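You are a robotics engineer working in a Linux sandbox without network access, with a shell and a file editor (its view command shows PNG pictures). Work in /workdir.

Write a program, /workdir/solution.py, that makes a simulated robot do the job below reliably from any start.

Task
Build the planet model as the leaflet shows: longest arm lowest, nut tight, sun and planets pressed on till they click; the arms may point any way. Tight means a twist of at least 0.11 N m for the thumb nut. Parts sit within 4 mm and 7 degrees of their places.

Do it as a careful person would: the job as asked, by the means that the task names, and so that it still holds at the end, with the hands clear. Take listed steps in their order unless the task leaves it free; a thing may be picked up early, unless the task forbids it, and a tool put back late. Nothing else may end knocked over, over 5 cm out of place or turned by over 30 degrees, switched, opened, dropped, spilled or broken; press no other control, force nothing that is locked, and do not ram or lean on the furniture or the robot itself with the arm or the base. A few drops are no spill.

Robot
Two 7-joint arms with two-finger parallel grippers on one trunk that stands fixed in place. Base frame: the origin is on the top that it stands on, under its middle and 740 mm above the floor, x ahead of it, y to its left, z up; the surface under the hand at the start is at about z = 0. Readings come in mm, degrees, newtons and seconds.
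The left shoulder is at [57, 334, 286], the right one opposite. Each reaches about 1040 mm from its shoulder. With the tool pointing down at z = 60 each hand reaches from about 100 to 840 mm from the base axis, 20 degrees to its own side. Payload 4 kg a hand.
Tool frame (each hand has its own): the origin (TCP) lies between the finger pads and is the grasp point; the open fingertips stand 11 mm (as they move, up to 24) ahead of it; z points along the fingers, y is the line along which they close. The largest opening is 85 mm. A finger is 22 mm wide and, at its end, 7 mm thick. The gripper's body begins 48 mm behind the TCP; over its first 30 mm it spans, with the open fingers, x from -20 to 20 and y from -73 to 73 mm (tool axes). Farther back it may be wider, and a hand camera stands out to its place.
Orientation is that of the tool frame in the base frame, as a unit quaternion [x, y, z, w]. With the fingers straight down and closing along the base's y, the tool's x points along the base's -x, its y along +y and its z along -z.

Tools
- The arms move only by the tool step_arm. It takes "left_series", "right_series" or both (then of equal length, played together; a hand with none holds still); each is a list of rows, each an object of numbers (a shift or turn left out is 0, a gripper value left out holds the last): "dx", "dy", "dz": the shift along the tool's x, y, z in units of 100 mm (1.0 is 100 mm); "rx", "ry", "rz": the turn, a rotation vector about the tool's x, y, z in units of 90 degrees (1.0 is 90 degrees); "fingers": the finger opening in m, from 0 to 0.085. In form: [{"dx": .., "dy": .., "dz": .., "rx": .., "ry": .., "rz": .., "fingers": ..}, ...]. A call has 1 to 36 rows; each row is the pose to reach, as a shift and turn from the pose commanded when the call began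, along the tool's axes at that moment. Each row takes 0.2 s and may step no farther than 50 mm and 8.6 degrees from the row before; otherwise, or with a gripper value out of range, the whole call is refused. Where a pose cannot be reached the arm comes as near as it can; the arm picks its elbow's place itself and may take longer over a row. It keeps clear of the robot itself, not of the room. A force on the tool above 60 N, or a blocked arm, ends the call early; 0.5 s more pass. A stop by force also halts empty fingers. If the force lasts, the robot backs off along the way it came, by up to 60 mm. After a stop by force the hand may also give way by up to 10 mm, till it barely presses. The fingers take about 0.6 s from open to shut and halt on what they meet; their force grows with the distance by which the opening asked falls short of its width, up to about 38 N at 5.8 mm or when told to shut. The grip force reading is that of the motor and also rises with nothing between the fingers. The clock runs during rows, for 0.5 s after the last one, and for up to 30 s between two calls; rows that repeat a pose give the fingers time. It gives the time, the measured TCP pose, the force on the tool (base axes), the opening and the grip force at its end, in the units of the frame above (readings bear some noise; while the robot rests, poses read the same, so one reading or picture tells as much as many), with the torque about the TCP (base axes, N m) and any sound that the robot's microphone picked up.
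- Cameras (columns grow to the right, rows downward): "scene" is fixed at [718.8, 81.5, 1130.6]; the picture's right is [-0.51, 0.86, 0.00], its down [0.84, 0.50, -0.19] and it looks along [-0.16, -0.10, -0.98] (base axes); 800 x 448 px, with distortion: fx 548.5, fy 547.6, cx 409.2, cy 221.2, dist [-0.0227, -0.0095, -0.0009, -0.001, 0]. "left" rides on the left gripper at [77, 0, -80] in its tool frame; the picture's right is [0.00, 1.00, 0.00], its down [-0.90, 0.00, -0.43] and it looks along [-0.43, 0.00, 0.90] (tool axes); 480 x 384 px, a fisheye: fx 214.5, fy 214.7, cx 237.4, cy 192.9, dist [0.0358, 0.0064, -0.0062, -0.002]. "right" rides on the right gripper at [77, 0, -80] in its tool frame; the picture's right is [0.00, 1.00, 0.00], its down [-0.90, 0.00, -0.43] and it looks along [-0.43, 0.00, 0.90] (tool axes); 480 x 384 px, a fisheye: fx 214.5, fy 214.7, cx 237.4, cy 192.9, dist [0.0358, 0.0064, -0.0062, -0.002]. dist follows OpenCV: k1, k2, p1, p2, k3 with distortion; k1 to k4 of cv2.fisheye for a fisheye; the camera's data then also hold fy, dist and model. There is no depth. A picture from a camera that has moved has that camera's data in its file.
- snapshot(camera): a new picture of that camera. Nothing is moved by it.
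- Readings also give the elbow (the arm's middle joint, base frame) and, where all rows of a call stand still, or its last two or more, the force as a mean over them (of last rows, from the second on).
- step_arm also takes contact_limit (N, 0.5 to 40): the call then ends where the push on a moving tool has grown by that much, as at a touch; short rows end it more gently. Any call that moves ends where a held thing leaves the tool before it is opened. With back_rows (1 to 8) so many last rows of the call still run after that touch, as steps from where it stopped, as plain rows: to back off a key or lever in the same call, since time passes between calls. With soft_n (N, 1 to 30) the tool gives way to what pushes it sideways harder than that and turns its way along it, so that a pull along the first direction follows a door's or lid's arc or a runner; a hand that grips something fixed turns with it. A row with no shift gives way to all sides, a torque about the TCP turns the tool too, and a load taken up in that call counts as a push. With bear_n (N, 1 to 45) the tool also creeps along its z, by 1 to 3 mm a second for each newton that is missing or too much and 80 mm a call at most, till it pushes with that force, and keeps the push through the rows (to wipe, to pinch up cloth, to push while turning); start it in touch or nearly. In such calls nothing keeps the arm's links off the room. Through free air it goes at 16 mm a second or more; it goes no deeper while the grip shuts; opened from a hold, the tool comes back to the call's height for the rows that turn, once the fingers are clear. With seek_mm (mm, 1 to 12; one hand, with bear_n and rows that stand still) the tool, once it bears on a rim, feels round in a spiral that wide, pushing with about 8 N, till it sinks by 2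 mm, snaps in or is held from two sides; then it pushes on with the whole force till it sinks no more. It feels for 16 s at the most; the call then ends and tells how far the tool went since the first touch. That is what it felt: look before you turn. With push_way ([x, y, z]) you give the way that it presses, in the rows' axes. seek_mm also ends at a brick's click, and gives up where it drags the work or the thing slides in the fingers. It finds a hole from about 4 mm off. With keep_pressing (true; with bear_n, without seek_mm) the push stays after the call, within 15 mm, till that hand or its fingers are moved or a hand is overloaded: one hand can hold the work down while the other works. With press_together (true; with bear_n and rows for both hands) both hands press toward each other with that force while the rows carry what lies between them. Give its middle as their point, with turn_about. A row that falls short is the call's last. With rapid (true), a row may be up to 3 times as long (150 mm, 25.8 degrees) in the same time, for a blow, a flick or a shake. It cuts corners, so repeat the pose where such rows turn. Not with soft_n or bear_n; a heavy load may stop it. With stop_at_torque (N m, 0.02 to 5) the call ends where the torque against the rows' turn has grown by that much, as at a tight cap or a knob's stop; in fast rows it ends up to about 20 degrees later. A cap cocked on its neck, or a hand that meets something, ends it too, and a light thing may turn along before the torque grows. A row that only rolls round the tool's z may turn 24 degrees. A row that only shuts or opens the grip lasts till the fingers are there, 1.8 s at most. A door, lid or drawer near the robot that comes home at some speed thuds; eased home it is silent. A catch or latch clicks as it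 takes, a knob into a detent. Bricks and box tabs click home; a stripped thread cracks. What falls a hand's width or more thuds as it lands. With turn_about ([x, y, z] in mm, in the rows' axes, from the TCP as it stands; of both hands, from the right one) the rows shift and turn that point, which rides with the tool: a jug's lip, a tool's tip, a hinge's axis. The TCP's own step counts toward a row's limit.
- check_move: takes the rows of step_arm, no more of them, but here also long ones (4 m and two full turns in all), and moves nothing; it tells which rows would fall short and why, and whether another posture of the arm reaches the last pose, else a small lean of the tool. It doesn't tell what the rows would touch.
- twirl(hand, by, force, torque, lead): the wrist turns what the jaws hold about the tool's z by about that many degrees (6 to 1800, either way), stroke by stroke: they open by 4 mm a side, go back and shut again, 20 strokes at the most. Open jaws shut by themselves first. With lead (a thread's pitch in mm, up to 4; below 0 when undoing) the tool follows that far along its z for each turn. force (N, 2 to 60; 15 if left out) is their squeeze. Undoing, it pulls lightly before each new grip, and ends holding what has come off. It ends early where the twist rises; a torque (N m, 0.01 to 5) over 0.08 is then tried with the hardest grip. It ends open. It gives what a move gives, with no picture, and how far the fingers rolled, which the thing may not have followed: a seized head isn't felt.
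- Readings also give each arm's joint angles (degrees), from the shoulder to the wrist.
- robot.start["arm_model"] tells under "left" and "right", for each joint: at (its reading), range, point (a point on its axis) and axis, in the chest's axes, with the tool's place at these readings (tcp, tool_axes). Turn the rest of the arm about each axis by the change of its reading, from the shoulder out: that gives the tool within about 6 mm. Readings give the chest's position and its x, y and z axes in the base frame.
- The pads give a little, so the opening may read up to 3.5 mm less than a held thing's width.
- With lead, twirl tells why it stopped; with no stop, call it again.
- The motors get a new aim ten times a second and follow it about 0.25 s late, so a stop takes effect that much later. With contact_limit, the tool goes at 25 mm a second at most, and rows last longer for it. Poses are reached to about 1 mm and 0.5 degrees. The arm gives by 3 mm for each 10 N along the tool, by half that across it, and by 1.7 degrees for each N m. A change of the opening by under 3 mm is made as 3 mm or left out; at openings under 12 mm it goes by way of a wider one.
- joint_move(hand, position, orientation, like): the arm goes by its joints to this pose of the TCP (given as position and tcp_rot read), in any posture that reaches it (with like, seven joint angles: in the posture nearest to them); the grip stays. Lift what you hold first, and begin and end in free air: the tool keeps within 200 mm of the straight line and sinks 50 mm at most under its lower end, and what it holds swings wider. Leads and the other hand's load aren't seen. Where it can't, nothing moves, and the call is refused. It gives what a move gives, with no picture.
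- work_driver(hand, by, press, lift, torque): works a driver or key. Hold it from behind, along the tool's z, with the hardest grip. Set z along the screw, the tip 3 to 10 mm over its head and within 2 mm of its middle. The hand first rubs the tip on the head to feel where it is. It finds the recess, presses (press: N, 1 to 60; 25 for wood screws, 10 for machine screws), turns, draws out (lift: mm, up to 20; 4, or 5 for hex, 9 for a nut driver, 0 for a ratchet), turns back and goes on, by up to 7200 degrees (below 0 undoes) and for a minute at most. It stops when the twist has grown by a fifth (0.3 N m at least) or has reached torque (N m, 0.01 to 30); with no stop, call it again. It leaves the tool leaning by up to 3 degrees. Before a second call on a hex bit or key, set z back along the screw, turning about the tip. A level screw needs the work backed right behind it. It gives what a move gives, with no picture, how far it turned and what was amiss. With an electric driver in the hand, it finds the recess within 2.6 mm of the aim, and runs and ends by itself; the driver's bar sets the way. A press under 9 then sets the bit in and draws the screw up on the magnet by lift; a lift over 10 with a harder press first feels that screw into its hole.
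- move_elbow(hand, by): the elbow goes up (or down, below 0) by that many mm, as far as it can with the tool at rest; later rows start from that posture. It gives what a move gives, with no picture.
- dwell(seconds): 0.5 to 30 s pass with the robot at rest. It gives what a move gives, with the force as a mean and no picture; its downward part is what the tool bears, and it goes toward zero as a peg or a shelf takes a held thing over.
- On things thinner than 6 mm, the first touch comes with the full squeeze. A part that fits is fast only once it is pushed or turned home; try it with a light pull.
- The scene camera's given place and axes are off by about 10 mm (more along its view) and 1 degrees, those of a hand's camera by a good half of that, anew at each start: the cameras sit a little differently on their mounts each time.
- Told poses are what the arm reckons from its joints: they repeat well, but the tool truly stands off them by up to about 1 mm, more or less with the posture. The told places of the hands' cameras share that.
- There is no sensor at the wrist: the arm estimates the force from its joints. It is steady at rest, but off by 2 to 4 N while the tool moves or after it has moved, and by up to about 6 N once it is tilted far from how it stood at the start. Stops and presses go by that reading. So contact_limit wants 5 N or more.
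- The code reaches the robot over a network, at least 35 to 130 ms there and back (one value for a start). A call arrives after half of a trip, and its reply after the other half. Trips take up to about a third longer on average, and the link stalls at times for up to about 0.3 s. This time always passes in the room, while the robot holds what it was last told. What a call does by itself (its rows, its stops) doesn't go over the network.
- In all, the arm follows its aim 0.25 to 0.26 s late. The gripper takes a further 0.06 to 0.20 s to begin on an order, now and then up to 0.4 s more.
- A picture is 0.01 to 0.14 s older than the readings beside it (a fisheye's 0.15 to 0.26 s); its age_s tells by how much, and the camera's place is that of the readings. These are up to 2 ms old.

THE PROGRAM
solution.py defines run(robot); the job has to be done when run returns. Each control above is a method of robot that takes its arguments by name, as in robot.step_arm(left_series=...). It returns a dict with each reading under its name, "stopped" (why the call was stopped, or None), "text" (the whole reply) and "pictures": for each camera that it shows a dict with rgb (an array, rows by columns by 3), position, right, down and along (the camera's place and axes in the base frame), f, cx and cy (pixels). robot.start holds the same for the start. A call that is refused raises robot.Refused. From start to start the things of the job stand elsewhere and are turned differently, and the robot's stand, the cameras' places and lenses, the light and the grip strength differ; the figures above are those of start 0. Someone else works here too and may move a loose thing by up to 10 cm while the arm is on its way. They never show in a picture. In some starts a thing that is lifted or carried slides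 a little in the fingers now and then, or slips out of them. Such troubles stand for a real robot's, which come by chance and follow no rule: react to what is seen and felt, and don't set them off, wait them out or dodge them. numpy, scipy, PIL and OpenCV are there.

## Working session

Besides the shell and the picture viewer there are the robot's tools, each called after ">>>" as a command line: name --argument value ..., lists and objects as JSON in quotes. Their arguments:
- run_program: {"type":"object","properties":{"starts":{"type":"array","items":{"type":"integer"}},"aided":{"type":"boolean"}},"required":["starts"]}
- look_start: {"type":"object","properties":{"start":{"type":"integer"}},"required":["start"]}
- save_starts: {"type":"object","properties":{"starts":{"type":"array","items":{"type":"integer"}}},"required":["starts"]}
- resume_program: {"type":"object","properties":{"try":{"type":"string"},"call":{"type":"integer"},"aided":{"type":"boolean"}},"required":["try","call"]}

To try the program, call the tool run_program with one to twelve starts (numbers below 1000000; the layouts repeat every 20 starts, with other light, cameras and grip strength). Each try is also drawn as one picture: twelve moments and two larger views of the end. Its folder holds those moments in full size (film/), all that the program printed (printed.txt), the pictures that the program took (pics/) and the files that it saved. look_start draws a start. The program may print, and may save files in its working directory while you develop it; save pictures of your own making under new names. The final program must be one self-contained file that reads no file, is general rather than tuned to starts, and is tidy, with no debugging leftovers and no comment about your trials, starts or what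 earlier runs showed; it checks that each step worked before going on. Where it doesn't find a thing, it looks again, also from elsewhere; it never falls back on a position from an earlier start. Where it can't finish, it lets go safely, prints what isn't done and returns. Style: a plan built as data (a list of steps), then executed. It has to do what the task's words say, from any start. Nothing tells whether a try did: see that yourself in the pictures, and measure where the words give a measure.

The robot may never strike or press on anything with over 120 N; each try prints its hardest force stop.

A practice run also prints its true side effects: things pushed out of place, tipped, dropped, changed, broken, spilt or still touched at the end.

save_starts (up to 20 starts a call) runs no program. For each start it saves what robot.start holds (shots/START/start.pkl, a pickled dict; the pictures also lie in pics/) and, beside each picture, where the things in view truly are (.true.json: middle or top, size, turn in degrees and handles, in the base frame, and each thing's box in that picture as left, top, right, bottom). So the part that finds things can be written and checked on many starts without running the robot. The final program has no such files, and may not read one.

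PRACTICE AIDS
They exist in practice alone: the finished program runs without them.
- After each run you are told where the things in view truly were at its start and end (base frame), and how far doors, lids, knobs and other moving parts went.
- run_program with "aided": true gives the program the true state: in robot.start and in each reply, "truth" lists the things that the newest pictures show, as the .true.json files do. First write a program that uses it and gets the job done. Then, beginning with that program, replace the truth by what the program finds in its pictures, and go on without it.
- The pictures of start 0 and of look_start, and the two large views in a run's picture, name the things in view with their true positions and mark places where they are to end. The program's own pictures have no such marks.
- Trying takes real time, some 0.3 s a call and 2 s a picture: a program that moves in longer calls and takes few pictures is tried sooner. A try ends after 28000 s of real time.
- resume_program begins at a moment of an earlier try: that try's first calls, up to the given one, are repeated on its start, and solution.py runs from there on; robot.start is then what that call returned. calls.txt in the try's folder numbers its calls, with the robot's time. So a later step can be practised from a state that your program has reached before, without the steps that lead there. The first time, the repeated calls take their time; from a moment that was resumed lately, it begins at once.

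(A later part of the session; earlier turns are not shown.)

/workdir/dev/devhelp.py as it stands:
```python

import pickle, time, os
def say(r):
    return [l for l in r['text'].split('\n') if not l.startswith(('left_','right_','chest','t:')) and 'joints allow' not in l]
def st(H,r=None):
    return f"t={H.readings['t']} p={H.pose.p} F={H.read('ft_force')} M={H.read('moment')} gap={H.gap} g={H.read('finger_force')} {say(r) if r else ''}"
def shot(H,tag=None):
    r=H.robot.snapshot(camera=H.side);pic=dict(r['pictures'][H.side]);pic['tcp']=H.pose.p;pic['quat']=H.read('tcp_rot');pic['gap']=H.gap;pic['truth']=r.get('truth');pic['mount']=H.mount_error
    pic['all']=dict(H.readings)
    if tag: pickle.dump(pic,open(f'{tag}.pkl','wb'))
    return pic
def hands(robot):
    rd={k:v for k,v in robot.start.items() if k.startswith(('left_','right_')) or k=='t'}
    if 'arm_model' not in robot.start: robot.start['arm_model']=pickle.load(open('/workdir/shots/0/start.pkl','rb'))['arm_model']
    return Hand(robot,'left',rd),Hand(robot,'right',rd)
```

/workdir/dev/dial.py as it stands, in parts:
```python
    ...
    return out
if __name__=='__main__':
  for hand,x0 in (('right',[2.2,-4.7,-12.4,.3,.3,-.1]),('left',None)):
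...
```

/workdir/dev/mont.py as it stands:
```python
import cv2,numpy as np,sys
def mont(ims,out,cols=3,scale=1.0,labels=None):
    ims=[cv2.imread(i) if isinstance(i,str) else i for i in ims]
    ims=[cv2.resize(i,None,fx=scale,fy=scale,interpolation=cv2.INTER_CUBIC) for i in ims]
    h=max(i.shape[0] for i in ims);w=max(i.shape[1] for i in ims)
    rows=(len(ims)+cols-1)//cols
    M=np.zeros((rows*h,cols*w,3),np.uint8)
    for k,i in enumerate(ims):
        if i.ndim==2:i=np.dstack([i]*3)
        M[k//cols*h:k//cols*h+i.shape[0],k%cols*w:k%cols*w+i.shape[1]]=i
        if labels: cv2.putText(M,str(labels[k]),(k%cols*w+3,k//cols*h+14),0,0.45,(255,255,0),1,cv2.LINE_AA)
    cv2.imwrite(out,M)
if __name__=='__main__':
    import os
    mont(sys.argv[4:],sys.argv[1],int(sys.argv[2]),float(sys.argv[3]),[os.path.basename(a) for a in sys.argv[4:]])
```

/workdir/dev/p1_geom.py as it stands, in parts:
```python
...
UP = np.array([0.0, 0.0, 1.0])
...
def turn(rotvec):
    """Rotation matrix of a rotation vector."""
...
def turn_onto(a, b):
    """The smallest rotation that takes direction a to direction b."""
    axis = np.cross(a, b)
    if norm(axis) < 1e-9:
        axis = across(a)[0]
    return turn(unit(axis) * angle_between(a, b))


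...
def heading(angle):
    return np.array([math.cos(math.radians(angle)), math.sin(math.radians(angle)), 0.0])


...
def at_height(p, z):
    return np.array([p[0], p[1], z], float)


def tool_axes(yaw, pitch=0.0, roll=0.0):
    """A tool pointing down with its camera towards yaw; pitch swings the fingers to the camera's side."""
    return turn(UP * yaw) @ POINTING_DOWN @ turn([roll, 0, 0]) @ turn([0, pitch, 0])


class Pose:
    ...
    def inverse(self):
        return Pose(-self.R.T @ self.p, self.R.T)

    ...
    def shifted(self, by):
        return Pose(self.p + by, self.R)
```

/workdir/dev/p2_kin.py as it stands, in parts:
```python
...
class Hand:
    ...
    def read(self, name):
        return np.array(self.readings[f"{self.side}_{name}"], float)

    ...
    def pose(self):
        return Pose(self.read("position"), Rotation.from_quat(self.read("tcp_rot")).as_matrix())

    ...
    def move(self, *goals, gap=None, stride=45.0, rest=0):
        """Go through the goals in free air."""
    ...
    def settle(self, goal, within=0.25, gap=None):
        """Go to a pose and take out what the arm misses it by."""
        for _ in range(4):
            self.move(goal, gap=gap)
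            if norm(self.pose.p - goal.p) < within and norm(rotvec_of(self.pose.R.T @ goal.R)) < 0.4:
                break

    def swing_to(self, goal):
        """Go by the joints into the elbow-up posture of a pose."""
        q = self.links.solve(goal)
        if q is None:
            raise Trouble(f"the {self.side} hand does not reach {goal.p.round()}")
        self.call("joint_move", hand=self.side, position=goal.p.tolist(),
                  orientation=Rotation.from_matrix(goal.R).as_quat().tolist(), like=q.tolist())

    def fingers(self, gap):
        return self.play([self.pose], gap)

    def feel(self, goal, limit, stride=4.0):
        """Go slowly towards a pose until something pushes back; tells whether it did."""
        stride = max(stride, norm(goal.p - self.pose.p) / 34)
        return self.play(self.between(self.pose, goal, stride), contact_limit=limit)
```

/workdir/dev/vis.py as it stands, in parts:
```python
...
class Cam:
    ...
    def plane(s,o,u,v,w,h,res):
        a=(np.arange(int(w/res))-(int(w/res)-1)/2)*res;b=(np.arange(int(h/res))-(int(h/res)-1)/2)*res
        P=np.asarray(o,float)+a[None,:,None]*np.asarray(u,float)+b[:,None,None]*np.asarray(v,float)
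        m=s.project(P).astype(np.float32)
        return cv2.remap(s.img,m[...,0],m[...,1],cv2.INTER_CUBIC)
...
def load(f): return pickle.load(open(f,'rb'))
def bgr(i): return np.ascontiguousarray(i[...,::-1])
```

```bash
cd /workdir; cut -c1-230 runs/007_start0/printed.txt
```

```text
nep grip t=24.1 p=[ 378.9 -333.3   33.3] F=[ 0.3  0.5 -1.5] M=[0.11 0.08 0.18] gap=12.0 g=37.8 []
nep over t=32.0 p=[475.9  24.8 172. ] F=[ 0.  -0.5 -2.1] M=[ 0.33 -0.04  0.09] gap=12.0 g=38.0  [476.   24.5 171.3]
nep down t=39.2 p=[475.7  24.5  53.2] F=[0.6 1.1 0.5] M=[0.09 0.15 0.22] gap=12.0 g=37.6 ["stopped in row 31 (right hand): the force on the tool changed by as much as was asked; the commanded pose now lies on the row's line, as fa
ura grip t=52.6 p=[ 436.4 -214.9   32.9] F=[ 0.6  2.1 -1.5] M=[0.15 0.2  0.14] gap=12.0 g=37.5 []
ura over t=58.1 p=[464.2 -62.1 170.9] F=[-0.1  0.  -3.4] M=[ 0.18 -0.03  0.13] gap=12.0 g=37.8  [464.1 -62.  170.9]
ura down t=61.5 p=[464.5 -62.  124.6] F=[ 1.6  0.1 -3. ] M=[ 0.37 -0.02  0.19] gap=12.0 g=37.5 ["stopped in row 14 (right hand): the force on the tool changed by as much as was asked; the commanded pose now lies on the row's line,
sat grip t=71.7 p=[ 457.5 -455.5   33.3] F=[-1.  -0.3 -0.4] M=[ 0.15 -0.07  0.13] gap=12.0 g=37.8 []
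sat over t=80.3 p=[484.  -64.7 171.8] F=[ 0.2  1.1 -2.8] M=[-0.12  0.06  0.06] gap=12.0 g=38.0  [484.1 -64.8 171.3]
sat down t=86.3 p=[484.6 -64.7  70.9] F=[0.6 0.7 0.4] M=[-0.09  0.14  0.28] gap=12.0 g=37.7 ["stopped in row 26 (right hand): the force on the tool changed by as much as was asked; the commanded pose now lies on the row's line, as
jup grip t=93.7 p=[ 552.6 -215.8   33.6] F=[ 0.   0.7 -1. ] M=[-0.02  0.15  0.06] gap=12.0 g=38.2 []
jup over t=100.0 p=[505.4 -56.5 171.7] F=[ 0.8  0.2 -2.5] M=[0.03 0.17 0.1 ] gap=12.0 g=37.7  [505.7 -57.3 171.6]
jup down t=105.8 p=[505.9 -57.   80.4] F=[ 0.4  0.8 -0.3] M=[-0.11  0.19  0.14] gap=12.0 g=37.5 ["stopped in row 24 (right hand): the force on the tool changed by as much as was asked; the commanded pose now lies on the row's line
mars grip t=117.2 p=[ 610.9 -333.1   34.2] F=[ 0.2  0.6 -0.9] M=[ 0.17  0.15 -0.01] gap=12.0 g=37.8 []
mars over t=124.6 p=[435.6 -17.6 171.2] F=[-0.2  0.2 -2.1] M=[ 0.03 -0.01 -0.05] gap=12.0 g=37.4  [435.6 -18.6 172.2]
mars down t=130.0 p=[435.5 -18.6  90. ] F=[-0.6  0.4  1.2] M=[0.11 0.11 0.32] gap=12.0 g=37.9 ["stopped in row 22 (right hand): the force on the tool changed by as much as was asked; the commanded pose now lies on the row's line, 
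earth grip t=141.1 p=[358.9 207.1  32.7] F=[-0.2 -1.   0.1] M=[ 0.16 -0.07 -0.11] gap=12.0 g=37.4 []
earth over t=149.0 p=[448.2   6.  170.9] F=[ 0.6  0.4 -1.1] M=[ 0.09  0.   -0.09] gap=12.0 g=37.6  [448.8   6.2 170.7]
earth down t=153.9 p=[449.1   6.2  97.6] F=[-1.7  0.7  1.3] M=[-0.12 -0.31 -0.13] gap=12.0 g=37.5 ["stopped in row 20 (left hand): the force on the tool changed by as much as was asked; the commanded pose now lies on the row's lin
ven grip t=168.7 p=[371.9 361.5  30.2] F=[-0.8  1.3  0.3] M=[-0.26 -0.16 -0.15] gap=50.1 g=37.9 []
ven over t=176.9 p=[480.5 -19.4 168.6] F=[-1.5 -0.7 -1.7] M=[ 0.16 -0.37  0.01] gap=50.1 g=38.0  [480.3 -19.4 168.2]
ven down t=181.2 p=[479.9 -19.9 104.1] F=[-0.9 -0.1  1.4] M=[-0.22 -0.07 -0.08] gap=50.1 g=38.2 ["stopped in row 17 (left hand): the force on the tool changed by as much as was asked; the commanded pose now lies on the row's line,
Traceback (most recent call last):
  File "solution.py", line 299, in run
    H.move(up(H),Pose(at_height(t.p,215),t.R),t.shifted(UP*40),gap=op);shot(H,tag+'_pre')
    ~~~~~~^^^^^^^^^^^^^^^^^^^^^^^^^^^^^^^^^^^^^^^^^^^^^^^^^^^^^^^^^^^^
  File "solution.py", line 235, in move
    raise Trouble(f"the {self.side} hand did not get there: {reply['stopped'] or 'out of reach'}")
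<run_path>.Trouble: the right hand did not get there: out of reach
```

```bash
cd /workdir/dev; cat > show.py <<'EOF'
from vis import *
import sys
d=sys.argv[1];cols=int(sys.argv[2]);sc=float(sys.argv[3]);T=sys.argv[4:]
import glob
d=glob.glob(f'/workdir/runs/{d}*')[0]
mont([bgr(load(f'{d}/{t}.pkl')['rgb']) for t in T],'/tmp/a.png',cols,sc,T)
EOF
python3 show.py 007 4 1 nep_pre nep_held nep_over nep_down earth_pre earth_over earth_down earth_after ven_pre ven_held ven_over ven_after; tail -12 ../runs/007_start0/calls.txt
```

```text
117 169.5 s snapshot
118 175.1 s step_arm
119 176.0 s step_arm
120 176.9 s step_arm
121 177.0 s snapshot
122 181.2 s step_arm
123 181.3 s snapshot
124 182.3 s step_arm
125 183.4 s step_arm
126 183.5 s snapshot
127 186.4 s step_arm
128 191.0 s step_arm
```

View /tmp/a.png

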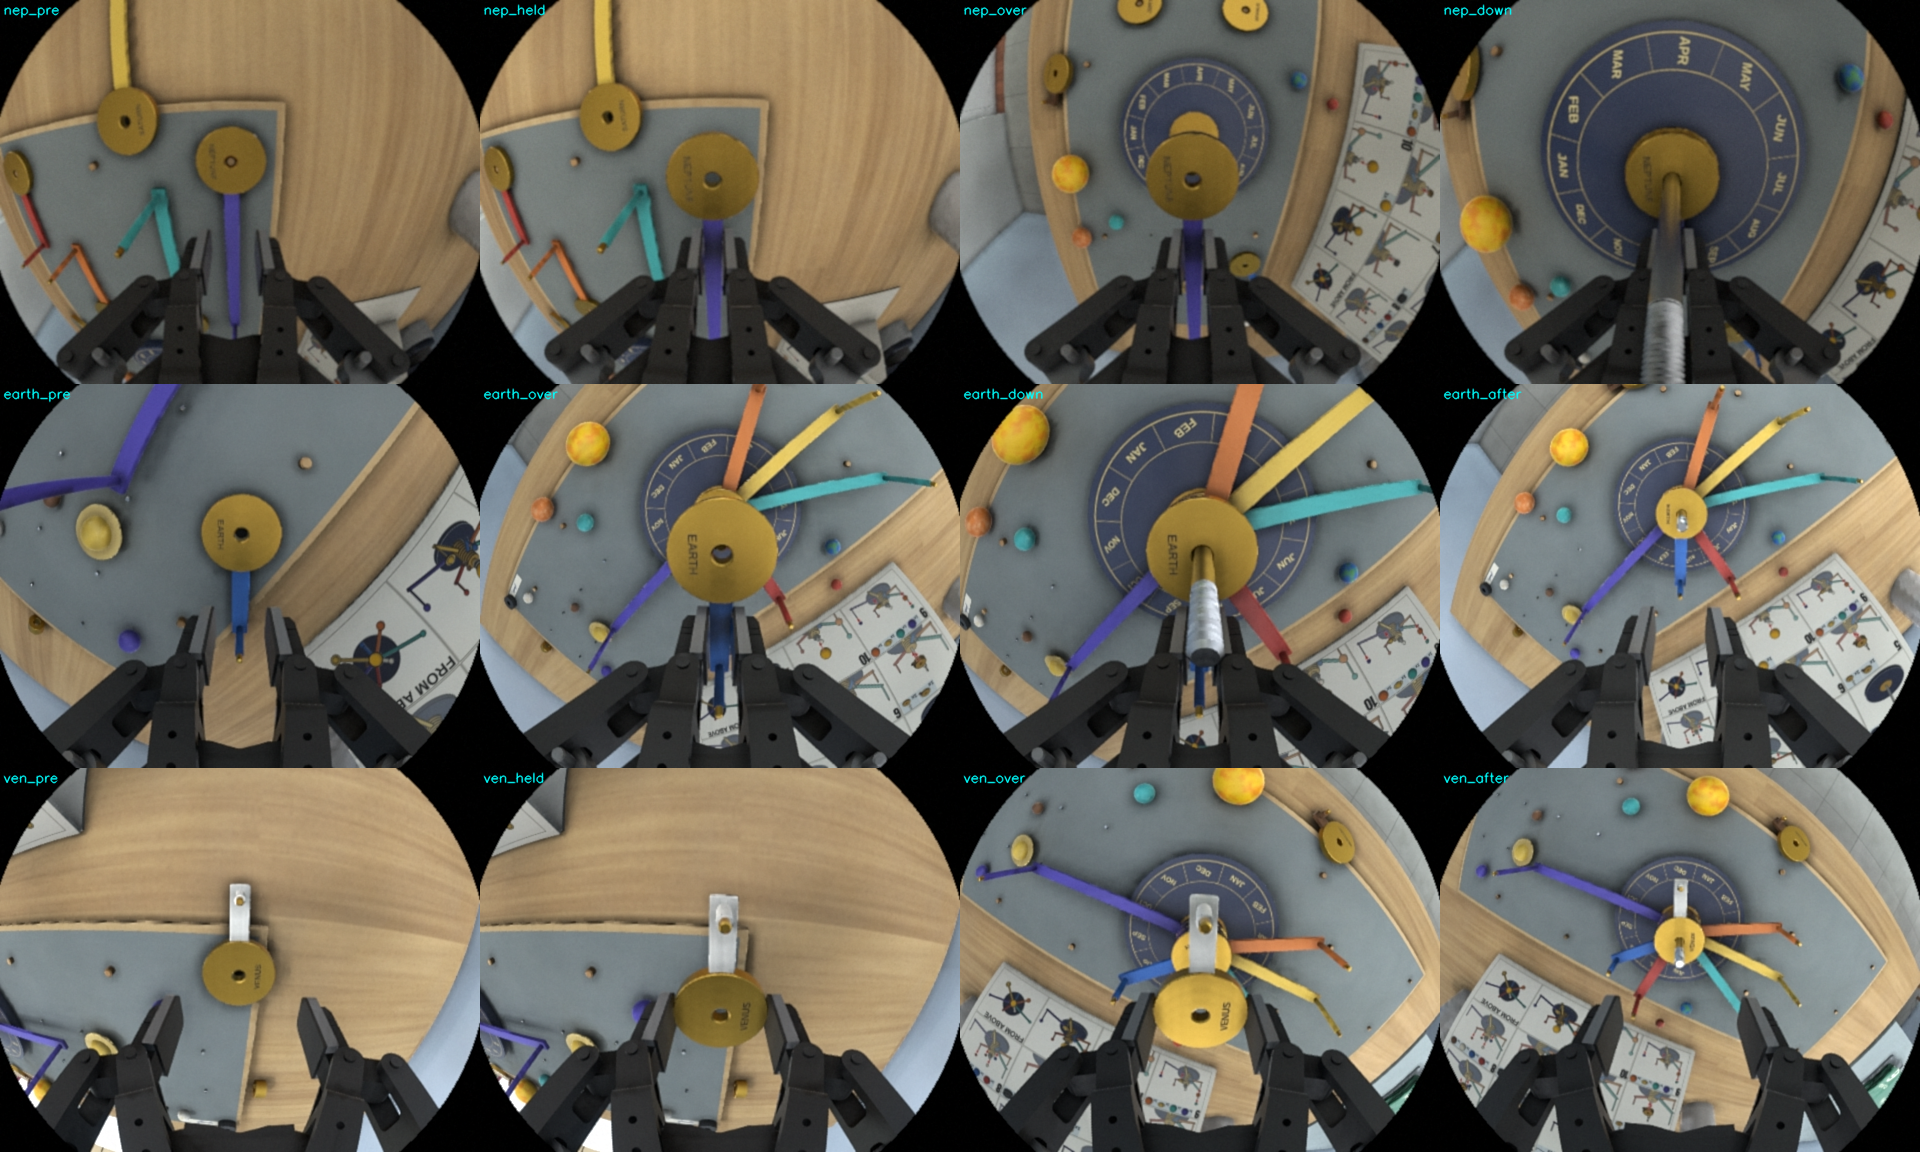

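```bash
cd /workdir; cat > dev/e3.py <<'EOF'
def tip(g): return 11+math.sqrt(57.4**2-(g/2-5.5)**2)-43.9-0.5
def run(robot):
    L,R=hands(robot)
    park={'left':Pose([380,400,300],tool_axes(0)),'right':Pose([380,-400,300],tool_axes(0))}
    B=np.array([480,-20,0.])
    def up(H,z=215): return Pose(at_height(H.pose.p,max(z,H.pose.p[2])),H.pose.R)
    def place(H,tag,obj_in_tool,goal_R,seat,open_):
        def tool(z): return Pose(at_height(B,z),goal_R)@obj_in_tool.inverse()
        H.move(up(H,200),Pose(at_height(tool(0).p,200),tool(0).R));H.settle(tool(146),0.5);shot(H,tag+'_over');print(tag,'over',st(H),tool(146).p.round(1))
        r=H.feel(tool(seat-3),9);print(tag,'down',st(H,r),tool(seat).p.round(1));shot(H,tag+'_down')
        if open_:H.fingers(open_);H.move(up(H));shot(H,tag+'_after')
    H=R;obj=Pose([654.5,-96,6],turn([0,16,0])@turn(UP*75));g=Pose([0,0,3+tip(50)],tool_axes(0));t=obj@g
    H.move(Pose(at_height(t.p,200),tool_axes(75)),t.shifted(UP*40),gap=64);shot(H,'merc_pre')
    H.settle(t,0.6);r=H.fingers(0);print('grip',st(H,r));g=obj.inverse()@H.pose
    H.move(Pose(t.p+UP*40,tool_axes(75)));shot(H,'merc_held')
    place(H,'merc',g.inverse(),turn(UP*-20),28+63,64)
    R.move(up(R),park['right'])
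    # collar
    H=L;c=np.array([519.8,394.5,11]);ax=heading(84)
    Rt=tool_axes(84-180,40);t=Pose(c-Rt[:,2]*19,Rt).shifted(UP*2)
    H.move(up(H),Pose(at_height(t.p,215),t.R),t.shifted(UP*40),gap=40);shot(H,'col_pre')
    r=H.feel(t,8);print('col',st(H,r));r=H.fingers(0);print(st(H,r));held=H.pose.inverse()@Pose(c,turn_onto(UP,ax));H.move(H.pose.shifted(UP*50));shot(H,'col_held')
    t=Pose([560,260,8+11],tool_axes(-96,-30));t.p-=t.R@held.p
    H.move(Pose(at_height(t.p,100),t.R),t.shifted(UP*10));r=H.feel(t.shifted(-UP*6),8);print('col down',st(H,r));shot(H,'col_down');H.fingers(40);H.move(up(H,100));H.move(Pose([540,260,80],tool_axes(0)));shot(H,'col_flat')
    H.move(up(H))
    # show the nut to the other hand
    t=Pose([626.5,358.7,10+tip(26)],tool_axes(0));H.move(Pose(at_height(t.p,215),t.R),t.shifted(UP*30),gap=42);H.settle(t,.5);r=H.fingers(0);print('nut',st(H,r));H.move(up(H));shot(H,'nut_held')
    H.move(Pose([450,60,330],tool_axes(0)))
    R.swing_to(Pose([450,-30,250],tool_axes(90,90)));R.move(Pose([450,50,230],tool_axes(90,90)));shot(R,'nut_side')
    H.move(Pose([450,70,330],tool_axes(-90,50)));shot(R,'nut_below')
EOF
cat dev/p1_geom.py dev/p2_kin.py dev/devhelp.py dev/e3.py > solution.py
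```

```text
(no output)
```

>>> resume_program --try "007_start0" --call 127

```text
start 0: the program crashed; ended at 215 s after 21 calls; force stops 0; side effects: none; picture: runs/008_start0/film.png
truly, at the start (base frame, mm): planet model base middle [480.0, -20.0, 74.0], turned 90.0 degrees; planet arm middle [379.0, -285.0, 52.0], turned 90.0 degrees; planet arm middle [437.0, -251.0, 47.0], turned -90.0 degrees; planet arm middle [458.0, -476.0, 43.0], turned -88.0 degrees; planet arm middle [553.0, -219.0, 38.0], turned -90.0 degrees; planet arm middle [611.0, -341.0, 34.0], turned 90.0 degrees; planet arm middle [367.0, 196.0, 29.0], turned 126.0 degrees; planet arm middle [355.0, 361.0, 25.0], turned -177.0 degrees; planet arm middle [660.0, -85.0, 18.0], turned 75.0 degrees; brass collar middle [521.0, 395.0, 10.0], turned -6.0 degrees; model neptune ball middle [408.0, 306.0, 18.0], turned 17.0 degrees; model uranus ball middle [580.0, 107.0, 18.0], turned -58.0 degrees; model saturn ball middle [466.0, 228.0, 20.0], turned 94.0 degrees; model jupiter ball middle [640.0, 140.0, 23.0], turned -119.0 degrees; model mars ball middle [309.0, -83.0, 7.0], turned 132.0 degrees; model earth ball middle [367.0, -100.0, 17.0], turned 157.0 degrees
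truly, at the end (base frame, mm): planet model base middle [480.0, -20.0, 74.0], turned 90.0 degrees; planet arm middle [471.0, 72.0, 72.0], turned 95.0 degrees; planet arm middle [449.0, -94.0, 76.0], turned -113.0 degrees; planet arm middle [486.0, -85.0, 81.0], turned -85.0 degrees; planet arm middle [508.0, -59.0, 85.0], turned -55.0 degrees; planet arm middle [444.0, -19.0, 90.0], turned 178.0 degrees; planet arm middle [460.0, -2.0, 94.0], turned 140.0 degrees; planet arm middle [494.0, -9.0, 99.0], turned 38.0 degrees; planet arm middle [640.0, -17.0, 28.0], turned 17.0 degrees; brass collar middle [521.0, 395.0, 10.0], turned -6.0 degrees; model neptune ball middle [408.0, 306.0, 18.0], turned 17.0 degrees; model uranus ball middle [580.0, 107.0, 18.0], turned -58.0 degrees; model saturn ball middle [466.0, 228.0, 20.0], turned 94.0 degrees; model jupiter ball middle [640.0, 140.0, 23.0], turned -119.0 degrees; model mars ball middle [309.0, -83.0, 7.0], turned 132.0 degrees; model earth ball middle [367.0, -100.0, 17.0], turned 157.0 degrees
grip t=194.6 p=[660.7 -95.5  29.8] F=[2.  1.5 0.3] M=[ 0.04 -0.1   0.11] gap=50.1 g=37.1 []
merc over t=202.9 p=[480.6 -20.1 170.6] F=[ 0.9  0.6 -2.4] M=[-0.08  0.31  0.  ] gap=50.1 g=37.2  [480.6 -19.4 170.6]
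merc down t=204.4 p=[481.2 -19.6 163.6] F=[ 0.1 -0.3  0.1] M=[0.01 0.19 0.09] gap=50.1 g=37.2 ["stopped in row 5 (right hand): the force on the tool changed by as much as was asked; the commanded pose now lies on the row's line, as far along as the tool got"] [480.6 -19.4 115.6]
Traceback (most recent call last):
  File "solution.py", line 296, in run
    H.move(up(H),Pose(at_height(t.p,215),t.R),t.shifted(UP*40),gap=40);shot(H,'col_pre')
    ~~~~~~^^^^^^^^^^^^^^^^^^^^^^^^^^^^^^^^^^^^^^^^^^^^^^^^^^^^^^^^^^^^
  File "solution.py", line 235, in move
    raise Trouble(f"the {self.side} hand did not get there: {reply['stopped'] or 'out of reach'}")
<run_path>.Trouble: the left hand did not get there: stopped in row 19 (left hand): the arm was blocked; the commanded pose is now the measured one
```

```bash
cd /workdir; ls runs
```

```text
002_start0
003_start0
004_start0
005_start0
006_start0
007_start0
008_start0
```

```bash
cd /workdir/dev; python3 show.py 008 3 1.2 merc_pre merc_held merc_over merc_down merc_after; cat ../runs/008_start0/calls.txt | tail -22
```

```text
127 186.4 s step_arm
128 190.5 s step_arm
129 190.5 s snapshot
130 191.4 s step_arm
131 192.2 s step_arm
132 193.0 s step_arm
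133 194.6 s step_arm
134 196.1 s step_arm
135 196.1 s snapshot
136 199.8 s step_arm
137 200.6 s step_arm
138 201.3 s step_arm
139 202.1 s step_arm
140 202.9 s step_arm
141 202.9 s snapshot
142 204.4 s step_arm
143 204.5 s snapshot
144 205.5 s step_arm
145 207.2 s step_arm
146 207.3 s snapshot
147 210.6 s step_arm
148 215.3 s step_arm
```

View /tmp/a.png

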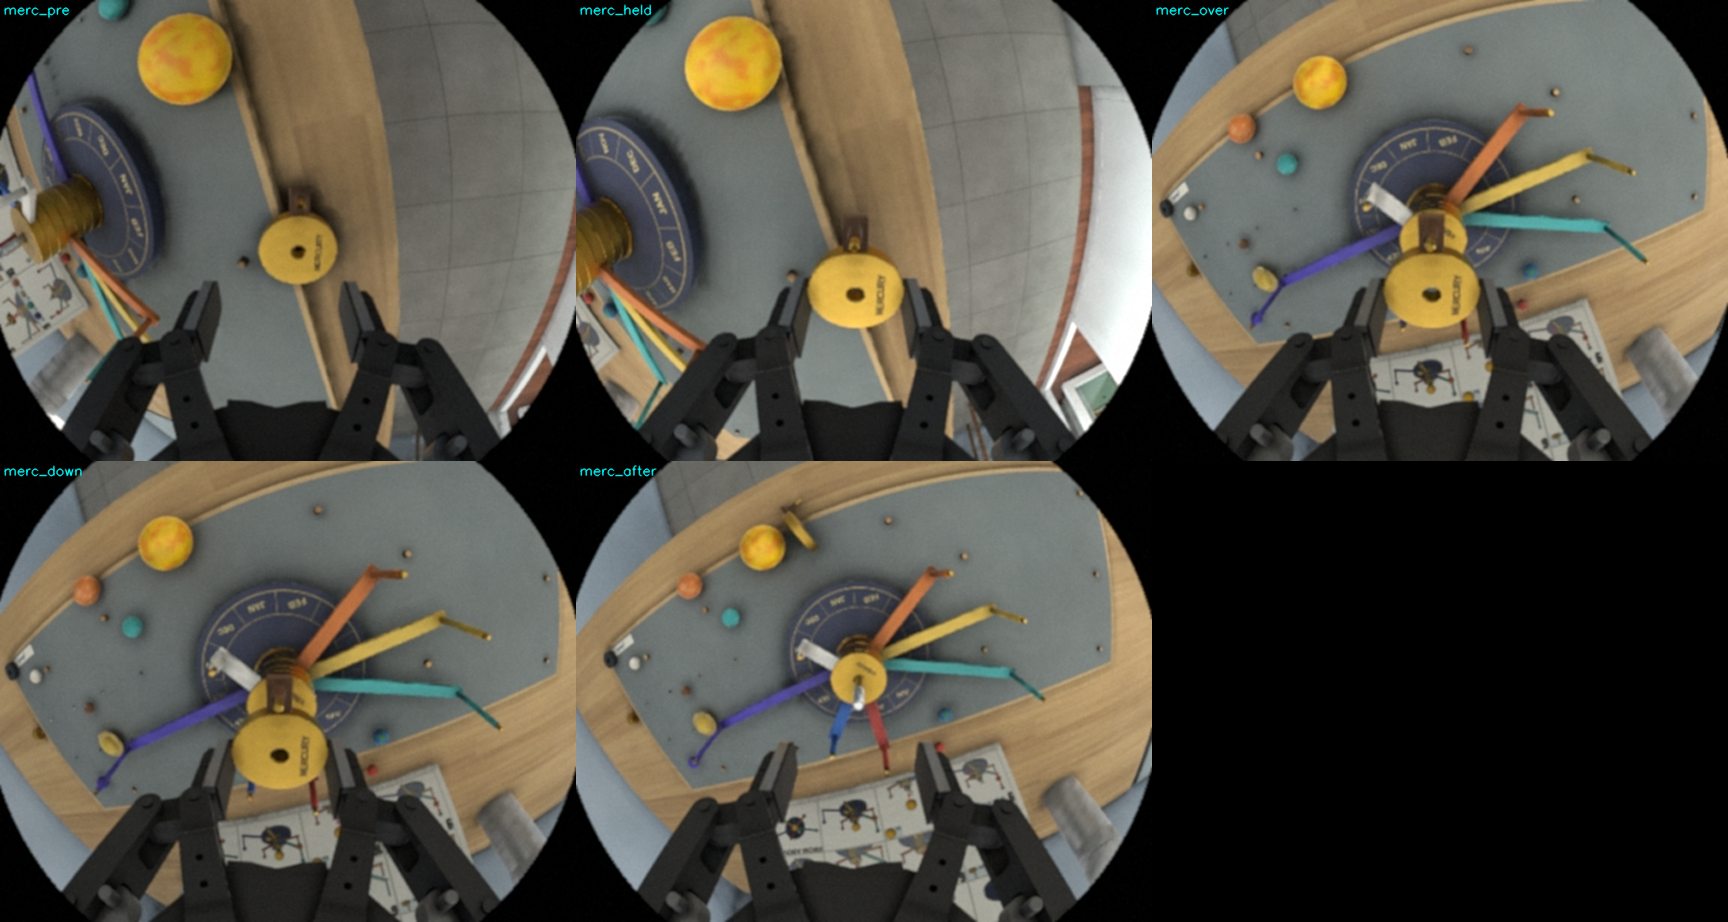

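View /workdir/runs/008_start0/film.png

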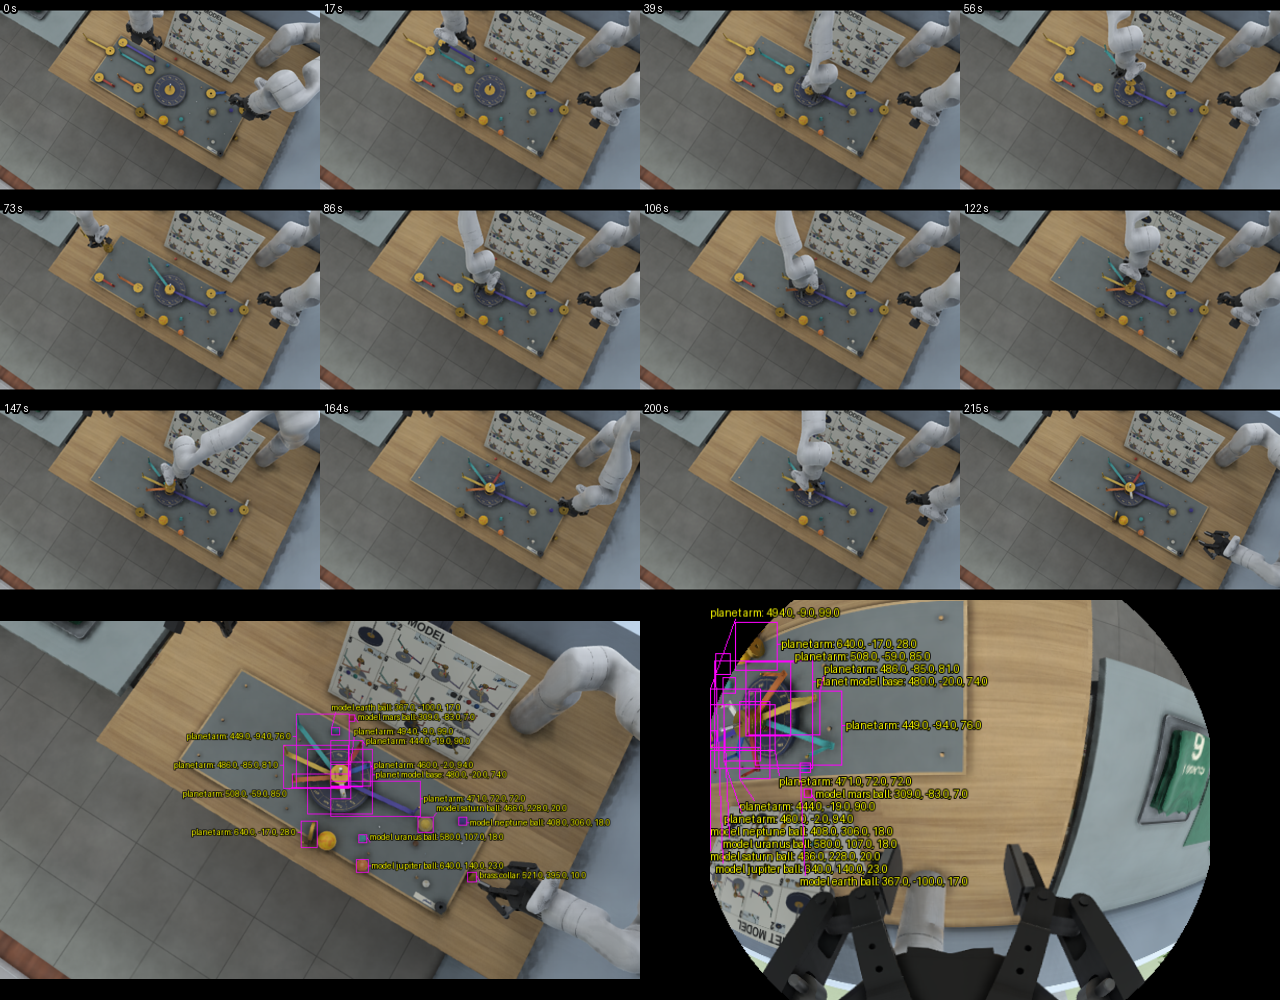

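```bash
cd /workdir/dev; cat > t.py <<'EOF'
from dial import *
XL=np.array([-1.46,4.22,9.54,0.73,-0.41,-0.86]);XR=np.array([2.54,-5.43,-13.13,0.25,0.28,-0.1])
def grid(im,c,w,res,step=5,lab=10):
    im=im.copy();n=im.shape[0]
    for k in np.arange(np.ceil((c[1]-w/2)/step)*step,c[1]+w/2,step):
        u=min(n-1,int(round((n-1)/2+(k-c[1])/res)));im[:,u]=im[:,u]*.6+100
        if k%lab==0:cv2.putText(im,str(int(k)),(u+2,n-4),0,.35,(0,0,255))
    for k in np.arange(np.ceil((c[0]-w/2)/step)*step,c[0]+w/2,step):
        u=min(n-1,int(round((n-1)/2+(k-c[0])/res)));im[u]=im[u]*.6+100
        if k%lab==0:cv2.putText(im,str(int(k)),(2,u-2),0,.35,(0,0,255))
    return im
if __name__=='__main__':
    p=load('../runs/008_start0/merc_over.pkl');C=Cam(p,XR)
    ims=[grid(bgr(C.plane([480,-20,155],[0,1,0],[1,0,0],70,70,70/650)),(480,-20),70,70/650)]
    for s in (0,4,1,5,19):
        C=Cam(load(f'../shots/{s}/start.pkl')['pictures']['scene'])
        ims.append(grid(bgr(C.plane([450,50,0],[0,1,0],[1,0,0],1700,1700,1700/650)),(450,50),1700,1700/650,100,200))
    mont(ims,'/tmp/a.png',3,1)
EOF
python3 t.py; cp t.py gridv.py
```

```text
(no output)
```

View /tmp/a.png

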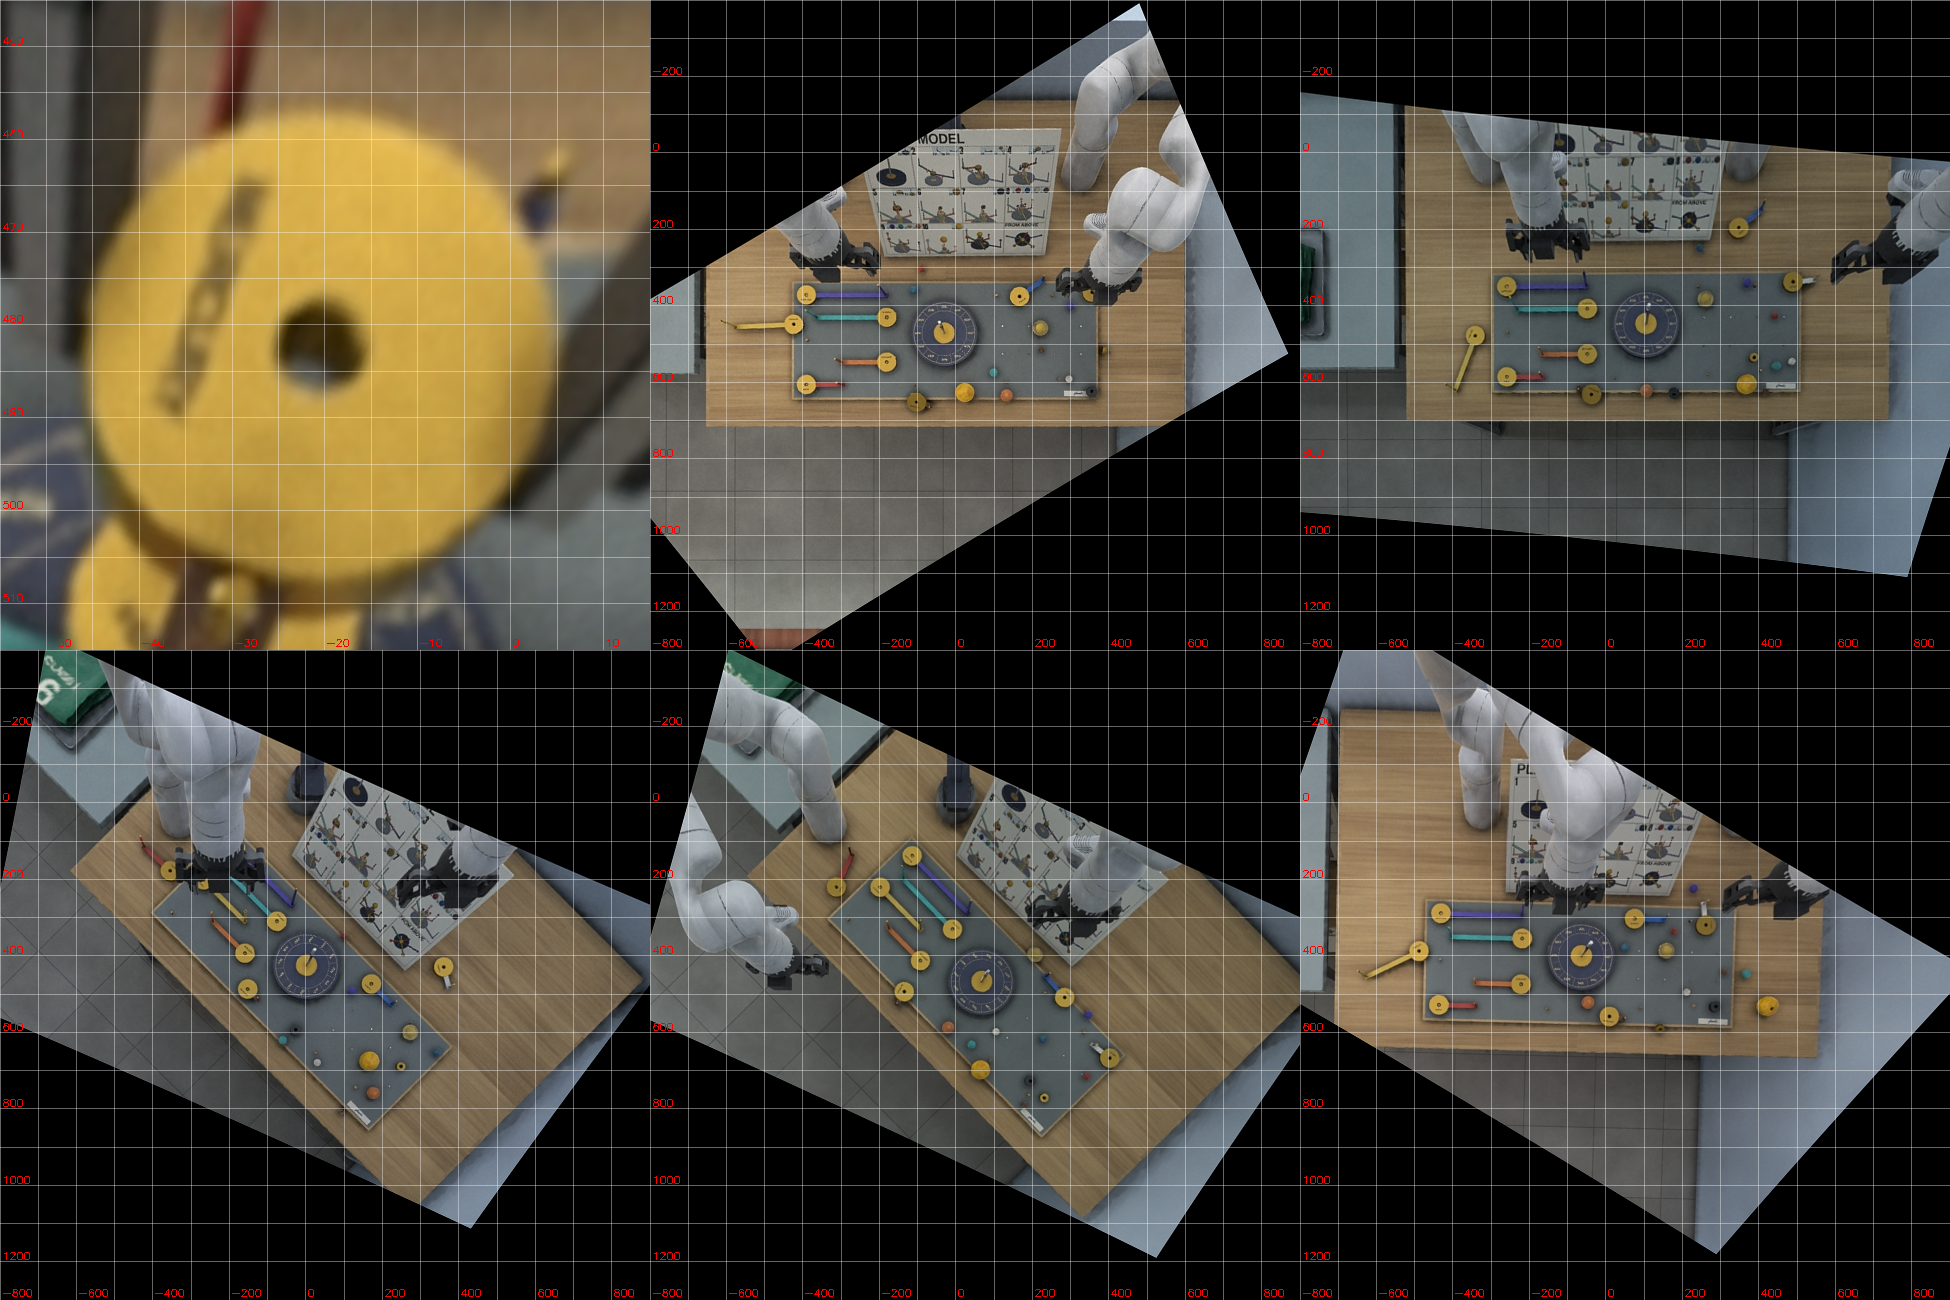

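```bash
cd /workdir; python3 - <<'EOF'
s=open('dev/e3.py').read()
s=s.replace("place(H,'merc',g.inverse(),turn(UP*-20),28+63,64)","B[:2]+=[-2.1,.4];place(H,'merc',g.inverse(),turn(UP*-20),28+63,64);B[:2]-=[-2.1,.4]")
s=s.replace("tool_axes(84-180,40)","tool_axes(84,40)").replace("t=Pose([560,260,8+11],tool_axes(-96,-30))","t=Pose([555,290,8+11],tool_axes(-60,-30))").replace("Pose([540,260,80],tool_axes(0))","Pose([540,290,80],tool_axes(0))")
s=s.replace("t=Pose([555,290,8+11],tool_axes(-60,-30))","t=Pose([555,290,8+11],tool_axes(84,-30))")
open('dev/e3.py','w').write(s)
EOF
cat dev/p1_geom.py dev/p2_kin.py dev/devhelp.py dev/e3.py > solution.py
```

```text
(no output)
```

>>> resume_program --try "007_start0" --call 127

```text
start 0: the program ran to its end; ended at 259 s after 49 calls; force stops 0; side effects: planets nut is still touched; picture: runs/009_start0/film.png
truly, at the start (base frame, mm): planet model base middle [480.0, -20.0, 74.0], turned 90.0 degrees; planet arm middle [379.0, -285.0, 52.0], turned 90.0 degrees; planet arm middle [437.0, -251.0, 47.0], turned -90.0 degrees; planet arm middle [458.0, -476.0, 43.0], turned -88.0 degrees; planet arm middle [553.0, -219.0, 38.0], turned -90.0 degrees; planet arm middle [611.0, -341.0, 34.0], turned 90.0 degrees; planet arm middle [367.0, 196.0, 29.0], turned 126.0 degrees; planet arm middle [355.0, 361.0, 25.0], turned -177.0 degrees; planet arm middle [660.0, -85.0, 18.0], turned 75.0 degrees; brass collar middle [521.0, 395.0, 10.0], turned -6.0 degrees; model neptune ball middle [408.0, 306.0, 18.0], turned 17.0 degrees; model uranus ball middle [580.0, 107.0, 18.0], turned -58.0 degrees; model saturn ball middle [466.0, 228.0, 20.0], turned 94.0 degrees; model jupiter ball middle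 [640.0, 140.0, 23.0], turned -119.0 degrees; model mars ball middle [309.0, -83.0, 7.0], turned 132.0 degrees; model earth ball middle [367.0, -100.0, 17.0], turned 157.0 degrees
truly, at the end (base frame, mm): planet model base middle [480.0, -20.0, 74.0], turned 90.0 degrees; planet arm middle [471.0, 72.0, 72.0], turned 95.0 degrees; planet arm middle [449.0, -94.0, 76.0], turned -113.0 degrees; planet arm middle [486.0, -85.0, 81.0], turned -85.0 degrees; planet arm middle [508.0, -59.0, 85.0], turned -55.0 degrees; planet arm middle [444.0, -19.0, 90.0], turned 178.0 degrees; planet arm middle [460.0, -2.0, 94.0], turned 140.0 degrees; planet arm middle [496.0, -11.0, 99.0], turned 29.0 degrees; planet arm middle [488.0, -23.0, 103.0], turned -20.0 degrees; brass collar middle [555.0, 292.0, 14.0], turned -73.0 degrees; model neptune ball middle [408.0, 306.0, 18.0], turned 17.0 degrees; model uranus ball middle [580.0, 107.0, 18.0], turned -58.0 degrees; model saturn ball middle [466.0, 228.0, 20.0], turned 94.0 degrees; model jupiter ball middle [640.0, 140.0, 23.0], turned -119.0 degrees; model mars ball middle [309.0, -83.0, 7.0], turned 132.0 degrees; model venus ball middle [597.0, 302.0, 17.0], turned 18.0 degrees
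grip t=195.2 p=[661.2 -95.8  29.5] F=[2.  0.7 0.3] M=[ 0.13 -0.1   0.06] gap=50.1 g=37.7 []
merc over t=203.3 p=[477.9 -19.6 169.2] F=[-0.3  0.5 -3.5] M=[0.11 0.14 0.11] gap=50.1 g=37.5  [478.1 -19.6 170.4]
merc down t=206.9 p=[477.6 -19.4 114.8] F=[-3.5  1.1  3.2] M=[ 0.23 -0.01  0.19] gap=50.1 g=37.9 [] [478.1 -19.6 115.4]
col t=220.9 p=[518.5 382.2  27.6] F=[-0.8  0.7 -0.1] M=[-0.18 -0.2  -0.02] gap=40.5 g=0.0 []
t=222.1 p=[518.4 382.2  27.5] F=[-0.8  0.6 -0.1] M=[-0.19 -0.2  -0.02] gap=20.4 g=37.9 []
col down t=228.1 p=[555.6 301.7  34.8] F=[0.1 0.9 2.5] M=[-0.03 -0.06 -0.08] gap=20.4 g=37.8 ["stopped in row 4 (left hand): the force on the tool changed by as much as was asked; the commanded pose now lies on the row's line, as far along as the tool got"]
nut t=240.9 p=[626.3 358.6  33.8] F=[-0.9  0.3 -0.1] M=[-0.04 -0.15 -0.12] gap=27.3 g=37.6 []
```

```bash
cd /workdir/dev; python3 show.py 009 3 1.3 merc_after col_pre col_held col_down col_flat nut_held nut_side nut_below
```

```text
(no output)
```

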